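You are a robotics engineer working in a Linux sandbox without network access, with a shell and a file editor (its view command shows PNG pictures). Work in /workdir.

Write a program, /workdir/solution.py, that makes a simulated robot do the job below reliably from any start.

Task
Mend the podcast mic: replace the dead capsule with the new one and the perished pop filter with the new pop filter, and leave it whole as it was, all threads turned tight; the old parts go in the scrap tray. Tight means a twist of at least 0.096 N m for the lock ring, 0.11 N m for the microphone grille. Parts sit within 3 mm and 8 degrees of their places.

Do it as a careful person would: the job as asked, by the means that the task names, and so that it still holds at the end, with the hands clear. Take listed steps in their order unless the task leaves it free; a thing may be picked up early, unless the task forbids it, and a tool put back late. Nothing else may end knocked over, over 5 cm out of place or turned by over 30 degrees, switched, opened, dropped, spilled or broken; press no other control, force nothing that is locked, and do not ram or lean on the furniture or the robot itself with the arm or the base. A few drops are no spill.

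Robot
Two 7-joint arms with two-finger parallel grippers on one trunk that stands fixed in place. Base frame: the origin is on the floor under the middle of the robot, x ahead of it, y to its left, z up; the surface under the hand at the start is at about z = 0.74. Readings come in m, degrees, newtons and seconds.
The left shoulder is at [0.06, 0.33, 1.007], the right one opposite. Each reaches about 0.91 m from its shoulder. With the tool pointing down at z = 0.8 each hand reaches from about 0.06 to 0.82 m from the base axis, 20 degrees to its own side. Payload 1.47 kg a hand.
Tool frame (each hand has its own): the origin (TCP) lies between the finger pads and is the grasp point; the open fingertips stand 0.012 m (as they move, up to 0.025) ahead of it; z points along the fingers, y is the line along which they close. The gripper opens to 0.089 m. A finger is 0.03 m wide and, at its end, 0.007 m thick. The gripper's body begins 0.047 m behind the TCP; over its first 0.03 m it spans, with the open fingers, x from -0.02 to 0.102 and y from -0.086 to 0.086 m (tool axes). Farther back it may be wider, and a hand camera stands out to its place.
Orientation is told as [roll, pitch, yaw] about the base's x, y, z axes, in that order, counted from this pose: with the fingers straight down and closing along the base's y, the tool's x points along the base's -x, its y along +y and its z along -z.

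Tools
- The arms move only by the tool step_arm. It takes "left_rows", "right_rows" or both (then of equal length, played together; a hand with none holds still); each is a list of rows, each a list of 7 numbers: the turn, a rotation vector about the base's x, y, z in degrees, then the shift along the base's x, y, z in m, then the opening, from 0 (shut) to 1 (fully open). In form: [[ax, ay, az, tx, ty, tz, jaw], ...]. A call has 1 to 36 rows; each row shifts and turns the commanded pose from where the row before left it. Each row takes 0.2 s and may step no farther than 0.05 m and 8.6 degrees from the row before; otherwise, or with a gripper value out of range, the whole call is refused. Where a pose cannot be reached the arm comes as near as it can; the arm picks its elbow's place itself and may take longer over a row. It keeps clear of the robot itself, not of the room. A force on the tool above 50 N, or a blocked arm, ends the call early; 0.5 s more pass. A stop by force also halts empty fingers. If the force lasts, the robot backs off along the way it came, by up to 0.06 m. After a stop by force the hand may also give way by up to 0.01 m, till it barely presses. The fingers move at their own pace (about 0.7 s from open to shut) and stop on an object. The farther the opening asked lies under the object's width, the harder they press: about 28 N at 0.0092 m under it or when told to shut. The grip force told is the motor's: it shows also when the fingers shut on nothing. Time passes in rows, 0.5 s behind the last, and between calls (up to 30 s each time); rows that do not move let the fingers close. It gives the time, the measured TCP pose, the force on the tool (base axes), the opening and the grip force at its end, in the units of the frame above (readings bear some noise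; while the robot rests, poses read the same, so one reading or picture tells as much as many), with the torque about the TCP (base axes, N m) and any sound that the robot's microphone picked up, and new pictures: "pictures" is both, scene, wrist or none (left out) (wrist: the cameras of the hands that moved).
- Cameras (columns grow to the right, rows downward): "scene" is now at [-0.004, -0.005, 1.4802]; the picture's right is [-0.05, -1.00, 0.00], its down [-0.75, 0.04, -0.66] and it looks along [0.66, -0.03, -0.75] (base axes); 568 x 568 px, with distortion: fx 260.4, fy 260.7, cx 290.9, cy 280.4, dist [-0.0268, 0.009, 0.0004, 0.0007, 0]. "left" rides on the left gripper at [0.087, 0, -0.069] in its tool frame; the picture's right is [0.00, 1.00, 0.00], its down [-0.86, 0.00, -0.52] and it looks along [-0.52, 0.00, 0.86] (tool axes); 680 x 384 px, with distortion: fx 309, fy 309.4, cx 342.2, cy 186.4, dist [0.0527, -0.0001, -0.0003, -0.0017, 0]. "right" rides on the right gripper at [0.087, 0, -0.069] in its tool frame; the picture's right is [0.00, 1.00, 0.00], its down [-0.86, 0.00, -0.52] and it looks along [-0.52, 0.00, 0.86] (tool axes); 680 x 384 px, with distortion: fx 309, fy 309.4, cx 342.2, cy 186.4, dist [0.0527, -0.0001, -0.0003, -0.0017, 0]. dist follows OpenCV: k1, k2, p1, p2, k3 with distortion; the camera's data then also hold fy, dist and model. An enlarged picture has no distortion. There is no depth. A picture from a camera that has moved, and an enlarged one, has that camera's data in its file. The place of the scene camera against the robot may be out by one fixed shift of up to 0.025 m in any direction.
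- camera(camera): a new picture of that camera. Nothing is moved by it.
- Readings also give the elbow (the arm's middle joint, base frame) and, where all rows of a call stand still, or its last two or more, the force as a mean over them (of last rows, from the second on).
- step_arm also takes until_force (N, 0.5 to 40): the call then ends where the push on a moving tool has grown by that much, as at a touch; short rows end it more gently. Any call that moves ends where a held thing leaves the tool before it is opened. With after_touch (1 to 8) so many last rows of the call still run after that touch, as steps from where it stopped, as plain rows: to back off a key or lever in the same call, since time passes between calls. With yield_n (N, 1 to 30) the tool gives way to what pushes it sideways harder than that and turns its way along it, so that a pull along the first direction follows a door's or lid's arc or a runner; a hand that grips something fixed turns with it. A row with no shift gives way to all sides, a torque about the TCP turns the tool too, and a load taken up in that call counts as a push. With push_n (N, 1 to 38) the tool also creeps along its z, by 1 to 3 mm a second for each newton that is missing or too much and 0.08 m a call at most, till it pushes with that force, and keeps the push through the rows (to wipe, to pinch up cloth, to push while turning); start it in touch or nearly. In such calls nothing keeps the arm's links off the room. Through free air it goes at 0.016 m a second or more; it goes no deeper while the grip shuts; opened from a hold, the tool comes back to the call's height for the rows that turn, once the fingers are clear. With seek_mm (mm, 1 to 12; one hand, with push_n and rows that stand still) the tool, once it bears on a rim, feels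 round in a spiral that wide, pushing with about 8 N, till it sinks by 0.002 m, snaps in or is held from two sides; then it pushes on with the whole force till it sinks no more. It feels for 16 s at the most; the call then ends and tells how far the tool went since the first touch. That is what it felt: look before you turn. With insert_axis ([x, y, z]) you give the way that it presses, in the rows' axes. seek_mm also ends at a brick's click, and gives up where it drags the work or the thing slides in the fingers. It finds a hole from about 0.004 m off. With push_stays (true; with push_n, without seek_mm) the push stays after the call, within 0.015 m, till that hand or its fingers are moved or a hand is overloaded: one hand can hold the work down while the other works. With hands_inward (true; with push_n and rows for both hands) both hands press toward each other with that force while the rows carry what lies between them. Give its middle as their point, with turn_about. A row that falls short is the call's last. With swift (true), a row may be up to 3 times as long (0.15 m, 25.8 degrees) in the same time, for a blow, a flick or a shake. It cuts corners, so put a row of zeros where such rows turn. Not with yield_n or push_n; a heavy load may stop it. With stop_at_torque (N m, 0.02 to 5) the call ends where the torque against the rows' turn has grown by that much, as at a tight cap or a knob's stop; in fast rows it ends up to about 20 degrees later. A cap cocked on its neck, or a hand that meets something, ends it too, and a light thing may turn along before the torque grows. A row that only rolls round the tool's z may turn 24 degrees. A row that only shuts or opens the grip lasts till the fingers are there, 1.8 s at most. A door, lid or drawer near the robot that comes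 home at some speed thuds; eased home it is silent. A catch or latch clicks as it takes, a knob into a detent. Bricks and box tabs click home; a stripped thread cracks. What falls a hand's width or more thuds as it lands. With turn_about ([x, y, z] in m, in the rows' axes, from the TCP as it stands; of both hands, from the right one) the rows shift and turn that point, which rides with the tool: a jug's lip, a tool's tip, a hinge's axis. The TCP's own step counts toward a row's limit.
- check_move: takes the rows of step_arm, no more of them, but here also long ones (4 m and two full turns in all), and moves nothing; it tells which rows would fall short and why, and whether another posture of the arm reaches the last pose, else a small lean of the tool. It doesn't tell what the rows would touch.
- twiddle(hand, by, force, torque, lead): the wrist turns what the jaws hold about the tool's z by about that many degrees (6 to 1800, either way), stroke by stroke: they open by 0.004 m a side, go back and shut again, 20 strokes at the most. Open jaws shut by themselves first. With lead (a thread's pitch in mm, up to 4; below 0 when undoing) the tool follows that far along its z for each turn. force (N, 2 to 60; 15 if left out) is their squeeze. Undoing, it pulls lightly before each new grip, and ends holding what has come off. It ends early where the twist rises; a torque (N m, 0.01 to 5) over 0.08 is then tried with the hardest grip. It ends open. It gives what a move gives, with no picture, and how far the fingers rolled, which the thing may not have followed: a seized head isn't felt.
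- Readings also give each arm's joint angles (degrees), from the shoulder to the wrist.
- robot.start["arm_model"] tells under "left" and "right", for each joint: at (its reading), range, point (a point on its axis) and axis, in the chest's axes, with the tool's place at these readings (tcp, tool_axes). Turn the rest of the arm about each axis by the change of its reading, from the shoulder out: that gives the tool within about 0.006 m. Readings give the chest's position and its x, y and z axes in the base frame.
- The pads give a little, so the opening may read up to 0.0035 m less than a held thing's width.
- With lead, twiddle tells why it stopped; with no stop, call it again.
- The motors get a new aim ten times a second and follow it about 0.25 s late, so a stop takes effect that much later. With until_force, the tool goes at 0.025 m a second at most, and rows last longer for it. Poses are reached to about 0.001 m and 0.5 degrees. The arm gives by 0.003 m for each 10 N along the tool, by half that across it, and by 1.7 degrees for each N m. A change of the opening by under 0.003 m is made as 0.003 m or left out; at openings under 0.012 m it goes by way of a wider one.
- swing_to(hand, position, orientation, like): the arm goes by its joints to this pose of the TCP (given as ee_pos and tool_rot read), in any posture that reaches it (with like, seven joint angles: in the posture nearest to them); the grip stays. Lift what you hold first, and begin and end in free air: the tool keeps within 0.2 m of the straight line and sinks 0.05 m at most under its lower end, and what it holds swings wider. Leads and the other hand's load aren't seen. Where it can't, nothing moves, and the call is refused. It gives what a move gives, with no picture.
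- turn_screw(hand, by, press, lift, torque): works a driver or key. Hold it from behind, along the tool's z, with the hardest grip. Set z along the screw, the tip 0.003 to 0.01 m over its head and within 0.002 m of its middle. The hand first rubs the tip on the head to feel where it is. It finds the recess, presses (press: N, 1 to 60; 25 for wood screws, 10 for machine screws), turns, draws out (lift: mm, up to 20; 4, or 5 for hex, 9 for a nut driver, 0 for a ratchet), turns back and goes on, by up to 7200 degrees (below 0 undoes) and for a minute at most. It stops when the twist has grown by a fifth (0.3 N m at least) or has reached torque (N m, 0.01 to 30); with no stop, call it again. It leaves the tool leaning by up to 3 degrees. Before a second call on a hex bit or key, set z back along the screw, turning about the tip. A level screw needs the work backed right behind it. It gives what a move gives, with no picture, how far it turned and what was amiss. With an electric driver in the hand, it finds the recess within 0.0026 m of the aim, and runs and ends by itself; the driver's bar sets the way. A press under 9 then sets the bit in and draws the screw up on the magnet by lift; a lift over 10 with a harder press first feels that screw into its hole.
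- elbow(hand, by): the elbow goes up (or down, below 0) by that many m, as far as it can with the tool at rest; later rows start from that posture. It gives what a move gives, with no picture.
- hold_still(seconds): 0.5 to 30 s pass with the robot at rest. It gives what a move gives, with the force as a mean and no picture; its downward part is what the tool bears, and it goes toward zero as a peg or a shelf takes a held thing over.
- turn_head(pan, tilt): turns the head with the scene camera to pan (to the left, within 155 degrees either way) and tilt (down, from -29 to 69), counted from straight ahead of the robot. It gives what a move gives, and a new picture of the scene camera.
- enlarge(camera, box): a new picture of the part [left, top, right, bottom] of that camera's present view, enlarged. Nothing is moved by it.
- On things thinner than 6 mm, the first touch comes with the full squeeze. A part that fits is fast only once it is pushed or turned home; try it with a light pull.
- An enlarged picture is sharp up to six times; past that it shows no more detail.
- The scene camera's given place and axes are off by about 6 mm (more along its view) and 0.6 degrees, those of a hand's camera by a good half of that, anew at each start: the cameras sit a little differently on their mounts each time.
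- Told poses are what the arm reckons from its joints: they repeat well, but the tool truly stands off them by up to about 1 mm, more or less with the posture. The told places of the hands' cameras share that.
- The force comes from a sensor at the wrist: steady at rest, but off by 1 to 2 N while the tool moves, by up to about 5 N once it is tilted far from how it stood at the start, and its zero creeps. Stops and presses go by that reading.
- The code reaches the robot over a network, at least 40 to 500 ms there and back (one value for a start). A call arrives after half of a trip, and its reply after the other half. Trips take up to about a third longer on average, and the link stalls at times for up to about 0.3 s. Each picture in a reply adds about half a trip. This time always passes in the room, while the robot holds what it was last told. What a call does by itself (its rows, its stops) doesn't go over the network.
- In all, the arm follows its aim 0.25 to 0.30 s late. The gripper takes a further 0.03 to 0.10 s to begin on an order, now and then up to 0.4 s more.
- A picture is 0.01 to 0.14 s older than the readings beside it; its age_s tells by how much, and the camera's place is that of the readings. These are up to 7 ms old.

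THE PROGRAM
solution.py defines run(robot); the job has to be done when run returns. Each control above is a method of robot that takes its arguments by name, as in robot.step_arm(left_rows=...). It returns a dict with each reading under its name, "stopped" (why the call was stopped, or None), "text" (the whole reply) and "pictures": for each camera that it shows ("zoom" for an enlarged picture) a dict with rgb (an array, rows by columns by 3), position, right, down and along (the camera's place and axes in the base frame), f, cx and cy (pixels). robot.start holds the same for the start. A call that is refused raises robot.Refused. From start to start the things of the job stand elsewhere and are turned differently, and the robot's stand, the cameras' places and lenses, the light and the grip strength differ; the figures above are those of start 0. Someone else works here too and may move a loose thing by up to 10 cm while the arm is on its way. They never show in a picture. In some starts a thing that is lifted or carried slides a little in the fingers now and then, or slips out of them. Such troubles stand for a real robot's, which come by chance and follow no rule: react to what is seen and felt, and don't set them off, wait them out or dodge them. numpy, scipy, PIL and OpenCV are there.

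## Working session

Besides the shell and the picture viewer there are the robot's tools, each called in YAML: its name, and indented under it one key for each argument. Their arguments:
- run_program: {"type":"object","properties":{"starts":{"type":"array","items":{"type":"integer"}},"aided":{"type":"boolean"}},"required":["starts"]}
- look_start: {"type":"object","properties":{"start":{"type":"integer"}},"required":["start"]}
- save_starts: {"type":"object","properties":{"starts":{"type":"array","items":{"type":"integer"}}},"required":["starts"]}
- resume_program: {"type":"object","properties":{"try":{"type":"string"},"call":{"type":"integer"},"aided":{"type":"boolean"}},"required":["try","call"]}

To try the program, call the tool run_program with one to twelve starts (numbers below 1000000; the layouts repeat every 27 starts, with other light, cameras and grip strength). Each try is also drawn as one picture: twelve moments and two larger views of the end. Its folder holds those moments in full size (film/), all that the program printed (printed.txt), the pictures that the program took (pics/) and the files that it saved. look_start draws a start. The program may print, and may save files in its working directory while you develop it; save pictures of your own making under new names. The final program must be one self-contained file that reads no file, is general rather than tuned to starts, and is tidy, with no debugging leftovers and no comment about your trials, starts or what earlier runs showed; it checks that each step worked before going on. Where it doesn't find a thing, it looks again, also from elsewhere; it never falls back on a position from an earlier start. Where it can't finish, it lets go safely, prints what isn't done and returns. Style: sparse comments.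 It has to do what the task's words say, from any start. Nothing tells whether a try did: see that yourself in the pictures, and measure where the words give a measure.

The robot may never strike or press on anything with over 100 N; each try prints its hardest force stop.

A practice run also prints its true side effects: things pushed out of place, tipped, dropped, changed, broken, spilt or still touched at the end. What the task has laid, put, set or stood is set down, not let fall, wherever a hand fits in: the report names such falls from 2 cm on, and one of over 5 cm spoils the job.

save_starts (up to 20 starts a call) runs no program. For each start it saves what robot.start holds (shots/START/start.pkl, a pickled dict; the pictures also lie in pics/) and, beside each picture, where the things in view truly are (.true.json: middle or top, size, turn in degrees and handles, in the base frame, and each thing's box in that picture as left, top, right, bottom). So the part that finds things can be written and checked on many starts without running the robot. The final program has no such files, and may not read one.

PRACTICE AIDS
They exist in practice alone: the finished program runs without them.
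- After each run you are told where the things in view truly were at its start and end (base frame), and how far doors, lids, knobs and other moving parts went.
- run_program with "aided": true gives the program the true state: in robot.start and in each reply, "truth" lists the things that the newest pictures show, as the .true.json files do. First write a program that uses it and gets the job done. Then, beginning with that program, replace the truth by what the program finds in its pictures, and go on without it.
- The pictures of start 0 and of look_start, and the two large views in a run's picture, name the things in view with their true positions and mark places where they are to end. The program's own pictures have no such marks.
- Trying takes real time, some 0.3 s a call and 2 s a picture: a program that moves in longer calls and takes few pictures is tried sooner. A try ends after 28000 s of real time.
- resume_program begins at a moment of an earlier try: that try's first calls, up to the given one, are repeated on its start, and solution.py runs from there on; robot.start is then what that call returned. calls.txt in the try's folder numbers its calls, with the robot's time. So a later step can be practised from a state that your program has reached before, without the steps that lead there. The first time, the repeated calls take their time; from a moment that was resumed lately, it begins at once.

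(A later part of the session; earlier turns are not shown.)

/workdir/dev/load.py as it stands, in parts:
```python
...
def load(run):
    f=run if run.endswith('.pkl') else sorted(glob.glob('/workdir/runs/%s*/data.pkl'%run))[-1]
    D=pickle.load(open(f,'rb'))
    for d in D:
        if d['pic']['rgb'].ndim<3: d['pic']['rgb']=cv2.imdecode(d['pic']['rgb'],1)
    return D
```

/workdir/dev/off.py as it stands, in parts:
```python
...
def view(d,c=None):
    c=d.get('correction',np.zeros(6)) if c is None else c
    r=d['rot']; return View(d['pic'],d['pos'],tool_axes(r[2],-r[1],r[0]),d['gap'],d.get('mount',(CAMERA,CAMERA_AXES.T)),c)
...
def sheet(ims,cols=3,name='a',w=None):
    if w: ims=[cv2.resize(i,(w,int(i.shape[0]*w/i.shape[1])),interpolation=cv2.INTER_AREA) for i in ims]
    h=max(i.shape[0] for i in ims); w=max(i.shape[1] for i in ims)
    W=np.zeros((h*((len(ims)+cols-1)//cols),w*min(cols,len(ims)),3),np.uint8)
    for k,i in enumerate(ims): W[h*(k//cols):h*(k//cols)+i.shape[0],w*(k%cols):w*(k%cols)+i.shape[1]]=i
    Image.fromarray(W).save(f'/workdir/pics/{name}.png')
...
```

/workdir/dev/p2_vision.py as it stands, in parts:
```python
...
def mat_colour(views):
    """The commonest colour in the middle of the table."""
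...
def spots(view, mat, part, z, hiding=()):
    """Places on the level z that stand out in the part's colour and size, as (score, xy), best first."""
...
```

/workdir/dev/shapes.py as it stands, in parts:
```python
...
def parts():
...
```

```bash
cd /workdir/dev; cat debug.py debug2.py lg.sh res.py build.sh load.py off.py dsheet.py; cd ..; ls runs/047_start0 runs/047_start0/pics | head -60; grep '^#' runs/047_start0/log.txt | cut -c1-220
```

```text
# ---- debug layer ----
import pickle as _pickle, sys as _sys, time as _time, traceback as _tb, builtins as _b
class Spy:
    def __init__(s, robot):
        s.r = robot; s.start = robot.start; s.Refused = robot.Refused; s.truth = {}; s.now = {}; s.data = []; s.n = 0
        s.log = open('log.txt', 'w'); s.t = 0; s.last = robot.start; s.up('start', {}, robot.start); s.cpu = _time.process_time()
    def note(s, *a):
        s.log.write('# ' + ' '.join(str(np.round(x, 4).tolist()) if isinstance(x, (np.ndarray, float)) else str(x) for x in a) + '\n'); s.log.flush()
    def where(s):
        f = _sys._getframe(2); names = []
        while f:
            if f.f_code.co_name not in ('<lambda>', 'call', 'run', '_run', '<module>', 'play', 'up') and 'solution' in f.f_code.co_filename: names.append(f.f_code.co_name)
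            f = f.f_back
        return '<'.join(names[:6])
    def up(s, name, k, r):
        t = r.get('truth')
        if t is not None:
            s.now = {x['name']: x for x in (t['things'] if isinstance(t, dict) else t)}; s.truth.update(s.now)
        s.t = r.get('t', s.t); s.last = {**s.last, **{a: b for a, b in r.items() if a != 'pictures'}}
        side = 'left' if 'left_rows' in k or k.get('hand') == 'left' or k.get('camera') == 'left' else 'right'
        d = ''
        for key, v in k.items():
            if key.endswith('_rows'):
                a = np.array(v); d += ' n%d turn%s shift%s jaw%.4f' % (len(a), np.round(a[:, :3].sum(0), 1).tolist(), np.round(a[:, 3:6].sum(0) * 1000, 1).tolist(), a[-1, 6] * 0.089)
            elif key not in ('hand', 'camera'): d += ' %s=%s' % (key, v)
        L = s.last; g = lambda n: L.get(side + '_' + n)
        line = '%d %.1f %s %s%s' % (s.n, s.t, name, side[0].upper(), d)
        if name not in ('camera', 'enlarge'):
            line += ' -> p%s r%s F%s M%s gap%s g%s j%s' % (g('ee_pos'), g('tool_rot'), g('ft_force'), g('moment'), g('finger_gap'), g('gripper_force'), [round(x) for x in g('joint angles')])
        if r.get('stopped'): line += ' STOP ' + str(r['stopped'])
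        extra = {a: r[a] for a in r if a not in s.start and 'joints allow' not in a and 'mean' not in a and not any(w in a for w in ('taken', 'times'))}
        if extra and name != 'start': line += ' EXTRA ' + str(extra)
        for cam, p in (r.get('pictures') or {}).items():
            line += ' pic%d' % len(s.data)
            s.data.append(dict(tag=s.where() + ' ' + cam, pic=p, truth=dict(s.now), all=dict(s.truth), side=side, pos=np.array(g('ee_pos')), rot=np.array(g('tool_rot')), gap=g('finger_gap'), t=s.t, call=s.n))
        s.log.write(line.replace(', ', ',') + ' @' + s.where() + '\n'); s.log.flush(); s.n += 1
        return r
    def __getattr__(s, n):
        def call(**k): return s.up(n, k, getattr(s.r, n)(**k))
        return call
    def save(s):
        for d in s.data:
            d['pic'] = {**d['pic'], 'rgb': cv2.imencode('.png', d['pic']['rgb'])[1]}
        _pickle.dump(s.data, open('data.pkl', 'wb'))
_view = Hand.view
def _hview(self, picture):
    self.robot.data[-1].update(mount=self.mount, correction=self.correction.copy(), mat=getattr(self, 'mat', None)); return _view(self, picture)
Hand.view = _hview
_run = run
def run(robot):
    global SPY
    SPY = Spy(robot)
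    try:
        _run(SPY)
    except Exception:
        print(_tb.format_exc()[-1500:]); SPY.note(_tb.format_exc())
    print('t %.0f calls %d cpu %.0f' % (SPY.t, SPY.n, _time.process_time() - SPY.cpu)); SPY.save()

_TN = {'grille': 'microphone grille'}
def _truth(part):
    t = SPY.now.get(_TN.get(part.name, part.name))
    return t
def _wrap(cls, name, after):
    f = getattr(cls, name)
    def g(self, *a, **k):
        try: r = f(self, *a, **k)
        except Trouble as e:
            SPY.note('!!', name, 'raised', e); raise
        try: after(self, r, *a, **k)
        except Exception as e: SPY.note('debug error', name, repr(e))
        return r
    setattr(cls, name, g)
_Q = []
def _loc(self, r, body, *a, **k): _Q.append('q%.2f d%s t%.1f' % (r[1], np.round((r[0].foot - body.foot) * 1000, 1).tolist(), r[0].tilt))
_wrap(View, 'locate', _loc)
def _ll(self, r, hand, view, part, body):
    c = view.colours_of(body, self.in_view(hand, part)) - hand.mat
    _Q.append('col%s n%d %s' % (np.round(np.median(c, 0).astype(float), 2).tolist() if len(c) else None, len(c), r))
_wrap(Job, 'looks_like', _ll)
def _q():
    s = ' | '.join(_Q); _Q.clear(); return s
def _err(part, body):
    t = _truth(part)
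    if t is None or body is None: return 'truth? ' + ('unseen' if t is None else str((t['centre'], t['tilt'])))
    return 'err%s tilt%s' % (np.round((body.middle - t['centre']) * 1000, 1).tolist(), t['tilt'])
_wrap(Job, 'sight', lambda s, r, hand, part, *a: SPY.note('SIGHT', part.name, r, part.body.foot, _err(part, part.body), _q()))
_wrap(Job, 'inspect', lambda s, r, hand: SPY.note('INSPECT', hand.load.name, r, 'held', np.round(hand.held.foot * 1000, 1), _err(hand.load, hand.carried), _q()))
_wrap(Job, 'seen_on_mic', lambda s, r, part: SPY.note('ONMIC', part.name, r, _err(part, s.on_mic(part)), _q()))
def _mic(s):
    t = SPY.now.get('podcast mic'); return 'true %s yaw %s' % (t['centre'], t['yaw']) if t else ''
_wrap(Job, 'go_over_mic', lambda s, r: SPY.note('MIC', s.mic, _mic(s), _q()))
_wrap(Job, 'calibrate', lambda s, r, hand: SPY.note('CALIB', hand.side, hand.correction * 1000, s.mic, _mic(s), _q()))
_wrap(Job, 'survey', lambda s, r: SPY.note('SURVEY mic', s.mic, 'tray', *(s.tray or [None]), *[h.mat.astype(float) for h in s.hands]))
_wrap(Job, 'screw', lambda s, r, part: SPY.note('SCREW', part.name, r))
def _park(s, r, hand, *a):
    SPY.data.append(dict(tag='map', pic=dict(rgb=np.dstack([s.free * np.uint8(200)] * 3)), call=SPY.n))
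_wrap(Job, 'park', _park)
_cal = calibrate
def calibrate(*a, **k):
    r = _cal(*a, **k); _Q.append('share %.2f apart %s' % (r[2], np.round((r[1][0].foot - r[1][1].foot)[:2] * 1000, 1))); return r
_att = Job.attempt
def _attempt(self, step, *a):
    SPY.note('==== STEP', step.__name__, *[p.name for p in a], 't', SPY.t, 'call', SPY.n); return _att(self, step, *a)
Job.attempt = _attempt
_STATES = {}
def _b2(b): return None if b is None else (b.foot.tolist(), b.axis.tolist())
def _state(j):
    return dict(mic=None if j.mic is None else np.array(j.mic).tolist(), tray=j.tray and (float(j.tray[0]), j.tray[1].tolist(), j.tray[2].tolist()), worker=j.worker and j.worker.side,
        free=np.packbits(j.free).tobytes(), stack=[p.name for p in j.stack], parts={p.name: (_b2(p.body), None if p.near is None else list(p.near)) for p in j.parts},
        hands=[dict(correction=h.correction.tolist(), mat=None if h.mat is None else h.mat.tolist(), resting=h.resting, load=h.load and h.load.name, held=_b2(h.held) if h.load else None, opening=float(h.opening)) for h in j.hands])
_att2 = Job.attempt
def _attempt2(self, step, *a):
    _STATES[SPY.n - 1] = (step.__name__, [p.name for p in a], _state(self)); _pickle.dump(_STATES, open('states.pkl', 'wb'))
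    return _att2(self, step, *a)
Job.attempt = _attempt2
#!/bin/sh
# lg.sh RUN [from] [to] : compact log lines of calls from..to (with notes)
f=$(ls -d /workdir/runs/$1*/ | tail -1)log.txt
awk -v a=${2:-0} -v b=${3:-99999} '/^[0-9]/{n=$1} n>=a&&n<=b' $f | sed -e 's/step_arm/arm/; s/ turn\[-\?0.0,-\?0.0,-\?0.0\]//; s/ shift\[-\?0.0,-\?0.0,-\?0.0\]//; s/<attempt<_attempt//; s/<g</</g; s/<g</</g; s/<g$//; s/stopped in row/row/' | cut -c1-${W:-260}
"""res.py RUN CALL : append a resume harness (state saved at that call) to solution.py"""
import sys,glob,pickle,zlib,base64
S=pickle.load(open(sorted(glob.glob('/workdir/runs/%s*/states.pkl'%sys.argv[1]))[-1],'rb'))
if len(sys.argv)<3: print({k:v[:2] for k,v in S.items()}); sys.exit()
s=S[int(sys.argv[2])]
open('/workdir/solution.py','a').write('''
import zlib as _z, base64 as _64
_STEP, _ARGS, _S = _pickle.loads(_z.decompress(_64.b64decode(%r)))
_steps = Job.steps
def _rsteps(j):
    P = {p.name: p for p in j.parts}; B = lambda p, b: b and Body(p.shape, np.array(b[0]), np.array(b[1]))
    j.mic = np.array(_S['mic']); j.tray = _S['tray'] and tuple(np.array(v) for v in _S['tray']); j.worker = j.left if _S['worker'] == 'left' else j.right
    j.free = np.unpackbits(np.frombuffer(_S['free'], np.uint8))[:j.free.size].reshape(j.free.shape) > 0
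    j.stack = [P[n] for n in _S['stack']]
    for n, (b, near) in _S['parts'].items(): P[n].body = B(P[n], b); P[n].near = None if near is None else np.array(near)
    for h, d in zip(j.hands, _S['hands']):
        h.correction = np.array(d['correction']); h.mat = np.array(d['mat']); h.resting = d['resting']; h.opening = d['opening']
        h.load = d['load'] and P[d['load']]; h.held = B(h.load, d['held']); h.slipped_at = h.position
    steps = _steps(j); i = [(s[1].__name__, [p.name for p in s[2:]]) for s in steps].index((_STEP, _ARGS))
    return steps[i:i + %d]
Job.steps = _rsteps
'''%(base64.b64encode(zlib.compress(pickle.dumps(s))).decode(), int(sys.argv[3]) if len(sys.argv)>3 else 99))
print(s[:2])
#!/bin/sh
# build.sh [dbg]
cd /workdir/dev; cat p1_base.py p2_vision.py shapes.py p3_hand.py p4_job.py > ../solution.py
[ "$1" = dbg ] && cat debug.py debug2.py >> ../solution.py
python3 -m py_compile ../solution.py && wc -l ../solution.py
import pickle,glob,cv2,numpy as np
def load(run):
    f=run if run.endswith('.pkl') else sorted(glob.glob('/workdir/runs/%s*/data.pkl'%run))[-1]
    D=pickle.load(open(f,'rb'))
    for d in D:
        if d['pic']['rgb'].ndim<3: d['pic']['rgb']=cv2.imdecode(d['pic']['rgb'],1)
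    return D
"""offline helpers"""
import sys,os,json,glob; sys.path.insert(0,'/workdir/dev')
from load import load
from PIL import Image
for f in ('p1_base','p2_vision','shapes'):
    if os.path.exists(f'/workdir/dev/{f}.py'): exec(compile(open(f'/workdir/dev/{f}.py').read(),f,'exec'))
np.set_printoptions(precision=2,suppress=True,linewidth=170)
CAMERA=np.array([0.087,0,-0.069]); CAMERA_AXES=np.array([[0.0,1.0,0.0],[-0.855,0.0,-0.5186],[-0.5186,0.0,0.855]])
def view(d,c=None):
    c=d.get('correction',np.zeros(6)) if c is None else c
    r=d['rot']; return View(d['pic'],d['pos'],tool_axes(r[2],-r[1],r[0]),d['gap'],d.get('mount',(CAMERA,CAMERA_AXES.T)),c)
def draw(v,bodies,others=(),gain=1.6,up=1,crop=None,text=''):
    im=np.clip(v.rgb*gain,0,255).astype(np.uint8)
    if up!=1: im=cv2.resize(im,None,fx=up,fy=up,interpolation=cv2.INTER_CUBIC)
    for b in bodies:
        P,N=v.edges(b,[o for o in list(bodies)+list(others) if o is not b])
        for u in v.project(P): cv2.circle(im,tuple(((u+.5)*up*8-4).round().astype(int)),8,(255,0,255),-1,cv2.LINE_AA,3)
    if crop is not None:
        c=(v.project(bodies[0].middle)*up).astype(int); h=int(crop*v.scale(bodies[0].middle)*up)
        im=cv2.resize(cv2.getRectSubPix(im,(2*h,2*h),(float(c[0]),float(c[1]))),(440,440),interpolation=cv2.INTER_AREA)
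    cv2.putText(im,text,(3,14),0,0.45,(255,255,0),1)
    return im
def sheet(ims,cols=3,name='a',w=None):
    if w: ims=[cv2.resize(i,(w,int(i.shape[0]*w/i.shape[1])),interpolation=cv2.INTER_AREA) for i in ims]
    h=max(i.shape[0] for i in ims); w=max(i.shape[1] for i in ims)
    W=np.zeros((h*((len(ims)+cols-1)//cols),w*min(cols,len(ims)),3),np.uint8)
    for k,i in enumerate(ims): W[h*(k//cols):h*(k//cols)+i.shape[0],w*(k%cols):w*(k%cols)+i.shape[1]]=i
    Image.fromarray(W).save(f'/workdir/pics/{name}.png')
XY=np.eye(3)[:2]
def rough(views,m):
    A=[];b=[]
    for v in views:
        v.correct(np.zeros(6)); f=v.search(Body(FOAM,at(m,0.846)),np.eye(3),0.02); f,q=v.fit(f,np.eye(3))
        A.append(np.hstack([np.eye(3)[:,:2],-v.tool])); b.append(f.foot-UP*0.846)
    p=np.linalg.lstsq(np.vstack(A),np.concatenate(b),rcond=None)[0]
    return p[:2],np.r_[p[2:],0,0,0]
def stats(v,b,others=()):
    P,N,T,W=v.match(b,others,0.0015); e=v.misfit(P,N,T)*1000
    L=(P-b.foot)@b.axes; out=np.sign(((v.project(P+0.001*(L*[1,1,0]/np.hypot(L[:,0],L[:,1])[:,None])@b.axes.T)-v.project(P))*N).sum(1))
    eye=(v.eye-b.foot)@b.axes; ang=np.abs(wrapped(np.degrees(np.arctan2(L[:,1],L[:,0])-np.arctan2(eye[1],eye[0]))))
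    return np.c_[np.hypot(L[:,0],L[:,1])*1000,L[:,2]*1000,ang,-e*out,W]
def table(S,shape):
    S=np.vstack(S); used=np.zeros(len(S),bool)
    for r,z in shape.corners*1000:
        k=(abs(S[:,0]-r)<0.02)&(abs(S[:,1]-z)<0.02); used|=k
        if k.any(): print('  r%.1f z%.1f'%(r,z),' '.join('%3d:%5.2f(%d w%.1f)'%(a,np.median(S[j,3]),j.sum(),S[j,4].mean()) for a in range(0,180,30) for j in [k&(S[:,2]>=a)&(S[:,2]<a+30.01)] if j.any()))
    k=~used
    if k.any(): print('  sides',' '.join('z%d:%5.2f(%d w%.1f)'%(a,np.median(S[j,3]),j.sum(),S[j,4].mean()) for a in range(0,70,8) for j in [k&(S[:,1]>=a)&(S[:,1]<a+8)] if j.any()))
import sys,pickle,re
from PIL import Image,ImageDraw
from load import load
D=load(sys.argv[1]); pat=sys.argv[2]
cols=int(sys.argv[3]) if len(sys.argv)>3 else 3; w=int(sys.argv[4]) if len(sys.argv)>4 else 520
S=[(i,d) for i,d in enumerate(D) if re.search(pat,d['tag'])]
ims=[Image.fromarray(d['pic']['rgb']) for i,d in S]
ims=[i.resize((w,int(i.height*w/i.width))) for i in ims]
h=max(i.height for i in ims)
W=Image.new('RGB',(w*min(cols,len(ims)),h*((len(ims)+cols-1)//cols)))
for k,(im,(i,d)) in enumerate(zip(ims,S)):
    ImageDraw.Draw(im).text((4,4),'%d %s'%(i,d['tag']),fill=(255,255,0)); W.paste(im,(w*(k%cols),h*(k//cols)))
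W.save('/workdir/pics/a.png'); print(len(S),W.size)
runs/047_start0:
calls.txt
data.pkl
film
film.png
log.txt
pics
printed.txt
solution.py
states.pkl

runs/047_start0/pics:
000_left.json
000_left.png
000_right.json
000_right.png
000_scene.json
000_scene.png
001_left.json
001_left.png
002_right.json
002_right.png
004_left.json
004_left.png
007_left.json
007_left.png
009_right.json
009_right.png
011_right.json
011_right.png
013_right.json
013_right.png
014_zoom.json
014_zoom.png
015_right.json
015_right.png
016_zoom.json
016_zoom.png
020_zoom.json
020_zoom.png
023_zoom.json
023_zoom.png
025_zoom.json
025_zoom.png
032_zoom.json
032_zoom.png
035_zoom.json
035_zoom.png
037_zoom.json
037_zoom.png
041_zoom.json
041_zoom.png
042_left.json
042_left.png
044_zoom.json
044_zoom.png
046_left.json
046_left.png
048_zoom.json
048_zoom.png
# ==== STEP get_ready t 0.0 call 3
# SIGHT new capsule True [0.5541, -0.1908, 0.746] err[3.1, 7.2, -0.1] tilt0 q0.72 d[6.5, 4.6, 0.0] t0.0 | col[0.38, -0.77, -0.59, 0.04] n121 True
# SIGHT new pop filter True [0.5994, -0.2462, 0.746] err[3.4, 5.8, 0.0] tilt0 q0.54 d[-1.8, 0.1, 0.0] t0.0 | col[-0.42, 0.5, -0.14, 0.01] n75 True
# SURVEY mic [0.636, 0.015] tray 0.0139 [0.6776, 0.1794] [0.3807, 0.9247] [0.0477, -0.2189, 4.5569, 0.0] [-0.0085, -0.2146, 4.6613, 0.0]
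# CALIB right [-14.086, 7.9489, -14.1552, 0.1597, 0.8869, -0.0022] [0.6316, 0.0171] true [0.661, -0.014, 0.795] yaw -71.0 q0.42 d[-22.3, -15.5, -15.3] t0.0 | q0.45 d[-2.0, 17.4, -13.1] t0.0 | q0.14 d[-0.4, 20.6, -0.5] t0
# CALIB left [-2.6562, -4.4894, -9.4818, -0.0804, 1.9969, 0.0236] [0.6296, 0.0147] true [0.661, -0.014, 0.795] yaw -71.0 q0.39 d[-20.5, -1.6, -8.8] t0.0 | q0.32 d[2.7, 16.3, 12.1] t0.0 | q0.30 d[3.9, -21.6, -28.4] t0.0 |
# ==== STEP take_off foam windshield t 44.8 call 31
# !! go_over_mic raised the mic is not in view
# !! go_over_mic raised the mic is not in view
# !! go_over_mic raised the mic is not in view
# !! go_over_mic raised the mic is not in view
# !! go_over_mic raised the mic is not in view
# !! go_over_mic raised the mic is not in view
```

```bash
cd /workdir; grep '^# CALIB' runs/047_start0/log.txt; W=330 dev/lg.sh 047_start0 0 50; cd dev; python3 dsheet.py 047_start0 '.' 4 400
```

```text
# CALIB right [-14.086, 7.9489, -14.1552, 0.1597, 0.8869, -0.0022] [0.6316, 0.0171] true [0.661, -0.014, 0.795] yaw -71.0 q0.42 d[-22.3, -15.5, -15.3] t0.0 | q0.45 d[-2.0, 17.4, -13.1] t0.0 | q0.14 d[-0.4, 20.6, -0.5] t0.0 | share 0.99 apart [-1.  -0.5]
# CALIB left [-2.6562, -4.4894, -9.4818, -0.0804, 1.9969, 0.0236] [0.6296, 0.0147] true [0.661, -0.014, 0.795] yaw -71.0 q0.39 d[-20.5, -1.6, -8.8] t0.0 | q0.32 d[2.7, 16.3, 12.1] t0.0 | q0.30 d[3.9, -21.6, -28.4] t0.0 | share 0.97 apart [ 1.2 -0.2]
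0 0.0 start R -> p[0.3631,-0.1472,1.126] r[0.0,0.0,0.0] F[-0.1,-0.1,-0.2] M[0.01,-0.01,0.0] gap0.0889 g0.0 j[64,-26,-24,113,-10,91,-138] pic0 pic1 pic2 @__init__
1 0.0 camera L pic3 @__init__<__init__
2 0.0 camera R pic4 @__init__<__init__
# ==== STEP get_ready t 0.0 call 3
3 2.3 arm L n4 turn[0.0,-0.1,0.0] shift[-35.0,-18.0,2.9] jaw0.0890 -> p[0.3999,0.1406,1.0294] r[0.0,0.0,0.0] F[0.2,0.1,0.3] M[-0.01,0.03,0.0] gap0.0889 g0.0 j[41,-18,-10,124,-3,73,-148] @move<go<survey<get_ready<attempt
4 2.3 camera L pic5 @look<survey<get_ready
5 5.1 arm L n8 shift[0.0,239.7,0.3] jaw0.0890 -> p[0.4001,0.38,1.0302] r[-0.1,0.1,0.0] F[-0.4,-0.1,0.0] M[0.0,-0.06,0.0] gap0.0889 g0.0 j[29,-31,-30,131,-15,77,-174] @move<go<survey<get_ready<attempt
6 5.1 camera L pic6 @look<survey<get_ready
7 7.3 arm R n4 shift[36.9,7.2,-96.0] jaw0.0890 -> p[0.4,-0.1404,1.03] r[0.0,0.0,0.0] F[-0.1,0.2,0.3] M[-0.03,-0.02,-0.01] gap0.0889 g0.1 j[63,-20,-29,124,-10,74,-142] @move<go<survey<get_ready<attempt
8 7.3 camera R pic7 @look<survey<get_ready
9 10.1 arm R n8 shift[0.0,-239.8,0.0] jaw0.0890 -> p[0.4,-0.3804,1.0298] r[0.1,0.0,0.0] F[0.1,0.3,0.5] M[-0.04,0.01,0.0] gap0.0889 g0.1 j[49,-40,-43,130,-26,82,-163] @move<go<survey<get_ready<attempt
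10 10.1 camera R pic8 @look<survey<get_ready
11 10.1 camera R pic9 @look<spot<survey<get_ready<attempt
12 10.1 enlarge R box=[423,174,536,238] pic10 @zoom<sight<spot<survey
# SIGHT new capsule True [0.5541, -0.1908, 0.746] err[3.1, 7.2, -0.1] tilt0 q0.72 d[6.5, 4.6, 0.0] t0.0 | col[0.38, -0.77, -0.59, 0.04] n121 True
13 10.1 camera R pic11 @look<spot<survey<get_ready<attempt
14 10.1 enlarge R box=[377,200,491,264] pic12 @zoom<sight<spot<survey
# SIGHT new pop filter True [0.5994, -0.2462, 0.746] err[3.4, 5.8, 0.0] tilt0 q0.54 d[-1.8, 0.1, 0.0] t0.0 | col[-0.42, 0.5, -0.14, 0.01] n75 True
# SURVEY mic [0.636, 0.015] tray 0.0139 [0.6776, 0.1794] [0.3807, 0.9247] [0.0477, -0.2189, 4.5569, 0.0] [-0.0085, -0.2146, 4.6613, 0.0]
15 17.2 elbow R by=0.3 -> p[0.3999,-0.3796,1.0297] r[0.0,0.0,0.0] F[-0.2,0.2,0.4] M[-0.02,-0.03,0.0] gap0.0889 g0.1 j[25,-30,-27,131,-14,76,-175] EXTRA {'right hand out of reach,approached as far as the arm can': 'row 1'} @raise_elbow<fly<travel<calibrate<get_ready
16 21.1 arm R n15 turn[0.0,0.0,15.9] shift[236.1,394.6,-74.7] jaw0.0890 -> p[0.6361,0.015,0.956] r[0.0,0.1,15.9] F[-0.2,-0.1,0.4] M[0.01,-0.02,0.0] gap0.0889 g0.0 j[36,46,-10,52,7,82,-168] @move<go<fly<travel<calibrate
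17 21.1 enlarge R box=[110,1,569,260] pic13 @zoom<calibrate<get_ready
18 23.5 arm R n6 turn[0.0,-0.1,-90.0] shift[-0.1,0.0,-0.8] jaw0.0890 -> p[0.6359,0.0142,0.9545] r[0.0,0.0,-74.3] F[0.3,0.1,-0.1] M[-0.02,0.06,0.0] gap0.0889 g0.1 j[43,47,-24,53,18,83,-82] @move<go<fly<travel<calibrate
19 23.5 enlarge R box=[109,0,571,260] pic14 @zoom<calibrate<get_ready
20 25.8 arm R n5 turn[0.0,0.0,-90.0] shift[0.1,0.3,0.2] jaw0.0890 -> p[0.6357,0.015,0.9551] r[-0.1,0.0,-164.0] F[-0.2,0.1,0.2] M[-0.01,-0.03,0.0] gap0.0889 g0.1 j[49,50,-37,52,28,85,4] @move<go<fly<travel<calibrate
21 25.8 enlarge R box=[110,0,570,260] pic15 @zoom<calibrate<get_ready
# CALIB right [-14.086, 7.9489, -14.1552, 0.1597, 0.8869, -0.0022] [0.6316, 0.0171] true [0.661, -0.014, 0.795] yaw -71.0 q0.42 d[-22.3, -15.5, -15.3] t0.0 | q0.45 d[-2.0, 17.4, -13.1] t0.0 | q0.14 d[-0.4, 20.6, -0.5] t0.0 | share 0.99 apart [-1.  -0.5]
22 31.3 arm R n10 turn[-0.0,-0.0,188.4] jaw0.0890 -> p[0.6361,0.015,0.9551] r[0.0,-0.3,24.7] F[0.4,-0.3,0.0] M[0.05,0.06,0.0] gap0.0889 g0.1 j[34,45,-7,54,5,81,-176] @move<go<fly<rest<travel<calibrate
23 35.3 arm R n16 turn[-0.0,0.1,-39.3] shift[-236.0,-395.0,75.0] jaw0.0890 -> p[0.3993,-0.3802,1.0295] r[0.3,-0.2,-15.0] F[0.1,0.2,0.3] M[-0.02,0.03,0.0] gap0.0889 g0.1 j[19,-29,-22,132,-11,76,-163] @move<go<fly<rest<travel<calibrate
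24 36.4 elbow L by=0.3 -> p[0.4003,0.3798,1.0304] r[0.0,0.0,0.0] F[-0.2,-0.1,0.1] M[0.02,-0.04,0.01] gap0.0889 g0.0 j[29,-31,-30,131,-15,77,-174] EXTRA {'left hand out of reach,approached as far as the arm can': 'row 1'} @raise_elbow<fly<travel<calibrate<get_ready
25 40.0 arm L n14 turn[0.0,0.0,-13.7] shift[231.3,-362.7,-75.4] jaw0.0890 -> p[0.631,0.017,0.9541] r[0.3,-0.1,-13.7] F[-0.2,0.0,0.2] M[-0.01,-0.02,0.0] gap0.0889 g0.1 j[40,40,-18,64,11,78,-170] @move<go<fly<travel<calibrate
26 40.0 enlarge L box=[109,1,572,263] pic16 @zoom<calibrate<get_ready
27 42.4 arm L n6 turn[-0.2,0.1,90.0] shift[0.4,0.0,0.7] jaw0.0890 -> p[0.6315,0.0168,0.9549] r[-0.2,0.2,76.6] F[-0.3,-0.1,0.2] M[0.01,-0.06,0.0] gap0.0889 g0.1 j[48,42,-32,64,22,79,-85] @move<go<fly<travel<calibrate
28 42.4 enlarge L box=[112,2,573,262] pic17 @zoom<calibrate<get_ready
29 44.8 arm L n6 turn[0.1,0.1,90.0] shift[0.1,0.1,0.0] jaw0.0890 -> p[0.6312,0.0169,0.9558] r[-0.1,0.0,166.6] F[-0.1,-0.2,0.0] M[0.03,-0.02,0.0] gap0.0889 g0.0 j[54,46,-46,63,31,82,1] @move<go<fly<travel<calibrate
30 44.8 enlarge L box=[111,0,572,260] pic18 @zoom<calibrate<get_ready
# CALIB left [-2.6562, -4.4894, -9.4818, -0.0804, 1.9969, 0.0236] [0.6296, 0.0147] true [0.661, -0.014, 0.795] yaw -71.0 q0.39 d[-20.5, -1.6, -8.8] t0.0 | q0.32 d[2.7, 16.3, 12.1] t0.0 | q0.30 d[3.9, -21.6, -28.4] t0.0 | share 0.97 apart [ 1.2 -0.2]
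# ==== STEP take_off foam windshield t 44.8 call 31
31 50.2 arm L n9 turn[-0.0,0.0,-180.0] jaw0.0738 -> p[0.6321,0.0169,0.9553] r[-0.1,-0.1,-13.9] F[-0.3,0.1,0.0] M[-0.02,-0.04,0.01] gap0.0741 g0.0 j[39,40,-17,64,11,78,-171] @move<go<fly<travel<go_over_mic
32 51.5 arm L n3 turn[0.0,0.0,-0.3] shift[-2.0,-2.3,-15.2] jaw0.0738 -> p[0.6301,0.0149,0.94] r[-0.1,-0.1,-13.6] F[-0.5,0.2,-0.1] M[-0.02,-0.07,0.0] gap0.0741 g0.1 j[40,40,-17,67,11,75,-170] @move<go<fly<travel<go_over_mic
33 51.5 enlarge L box=[178,13,515,203] pic19 @zoom<go_over_mic<pull_off<take_off<attempt
34 51.5 camera L pic20 @look<go_over_mic<pull_off<take_off<attempt
35 55.1 arm L n4 turn[0.0,0.0,-0.9] shift[40.0,-34.2,0.0] jaw0.0738 -> p[0.6682,-0.0191,0.9401] r[0.0,-0.4,-14.9] F[-0.1,0.0,0.3] M[0.0,-0.02,0.01] gap0.0741 g0.0 j[32,63,-10,25,8,92,-167] @move<go<fly<travel<go_over_mic
36 55.1 enlarge L box=[178,14,515,204] pic21 @zoom<go_over_mic<pull_off<take_off<attempt
37 55.1 camera L pic22 @look<go_over_mic<pull_off<take_off<attempt
38 58.1 arm L n3 turn[0.1,0.3,-0.2] shift[-2.7,-0.9,-0.1] jaw0.0738 -> p[0.665,-0.0201,0.9395] r[0.0,-0.5,-14.9] F[-0.3,-0.1,0.0] M[0.02,-0.06,-0.01] gap0.0741 g0.1 j[32,58,-5,33,4,88,-166] @move<go<fly<travel<go_over_mic
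39 58.1 enlarge L box=[178,13,516,203] pic23 @zoom<go_over_mic<pull_off<take_off<attempt
40 58.1 camera L pic24 @look<go_over_mic<pull_off<take_off<attempt
41 61.1 arm L n3 turn[0.1,0.2,-0.0] shift[0.7,-0.3,0.2] jaw0.0738 -> p[0.6659,-0.0202,0.9397] r[-0.1,-0.1,-14.9] F[-0.4,0.4,0.0] M[-0.05,-0.06,0.0] gap0.0741 g0.0 j[31,62,-4,26,4,92,-166] @move<go<fly<travel<go_over_mic
42 61.1 enlarge L box=[178,14,515,204] pic25 @zoom<go_over_mic<pull_off<take_off<attempt
43 61.1 camera L pic26 @look<go_over_mic<pull_off<take_off<attempt
# !! go_over_mic raised the mic is not in view
44 64.1 arm L n1 jaw0.0861 -> p[0.6659,-0.0202,0.9397] r[-0.1,-0.1,-14.9] F[-0.4,0.4,0.1] M[-0.06,-0.07,0.0] gap0.0861 g0.2 j[31,62,-4,26,4,92,-166] @jaws<recover<_attempt2
45 66.0 arm L n2 turn[0.1,0.1,0.0] shift[-10.4,6.0,0.3] jaw0.0861 -> p[0.6551,-0.0147,0.9387] r[-0.1,0.0,-14.9] F[-0.6,0.0,0.3] M[-0.01,-0.09,0.01] gap0.0861 g0.1 j[32,52,-5,45,4,84,-166] @move<recover<_attempt2
46 68.0 arm L n2 turn[0.0,0.0,-0.1] shift[10.7,-5.9,0.0] jaw0.0738 -> p[0.6663,-0.0194,0.9405] r[-0.1,0.0,-15.4] F[-0.3,-0.2,0.0] M[0.03,-0.04,0.0] gap0.0741 g0.1 j[31,63,-4,24,4,93,-166] @move<go<fly<travel<go_over_mic
47 68.0 enlarge L box=[178,14,514,204] pic27 @zoom<go_over_mic<pull_off<take_off<attempt
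48 68.0 camera L pic28 @look<go_over_mic<pull_off<take_off<attempt
49 71.3 arm L n3 turn[0.1,-0.0,0.0] shift[0.0,-0.4,-0.4] jaw0.0738 -> p[0.6658,-0.0206,0.9401] r[-0.1,-0.1,-15.4] F[-0.2,-0.1,-0.2] M[0.01,-0.03,0.0] gap0.0741 g0.0 j[31,65,-4,21,4,94,-166] @move<go<fly<travel<go_over_mic
50 71.3 enlarge L box=[179,14,516,204] pic29 @zoom<go_over_mic<pull_off<take_off<attempt
67 (1600, 6800)
```

```bash
cd /workdir/dev; cat > /tmp/a.py <<'E'
from off import *
D=load('047_start0')
sheet([np.clip(D[i]['pic']['rgb']*1.5,0,255).astype(np.uint8) for i in (5,6,7,8,13,14)],2)
P=parts()
for i in (5,6,7,8):
    v=view(D[i]); m=mat_colour([view(D[j]) for j in ((5,6) if i<7 else (7,8))])
    print(i,[(round(float(s),2),xy) for s,xy in spots(v,m,P[0],0.875)][:4])
E
PYTHONPATH=. python3 /tmp/a.py
```

```text
Traceback (most recent call last):
  File "/tmp/a.py", line 1, in <module>
    from off import *
  File "/workdir/dev/off.py", line 3, in <module>
    from load import load
  File "/workdir/dev/load.py", line 1, in <module>
    import pickle,glob,cv2,numpy as np
ModuleNotFoundError: No module named 'cv2'
```

View /workdir/pics/a.png

```text
read_image /workdir/pics/a.png failed: ret.returncode=1, ret.stderr=b'convert: the picture is 1600x6800 pixels; each side may be at most 4096\n'
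```

```bash
cd /workdir/dev; echo $PYTHONPATH; cat > py.sh <<'E'
#!/bin/sh
cd /workdir/dev; PYTHONPATH=.:$PYTHONPATH python3 "$@"
E
chmod +x py.sh; ./py.sh /tmp/a.py
```

```text
5 [(0.34, array([ 0.69, -0.  ])), (0.11, array([ 0.47, -0.09]))]
6 [(0.64, array([0.64, 0.02]))]
7 [(0.59, array([ 0.7 , -0.01])), (0.2, array([ 0.69, -0.19]))]
8 [(0.6, array([ 0.65, -0.01])), (0.21, array([ 0.69, -0.25]))]
```

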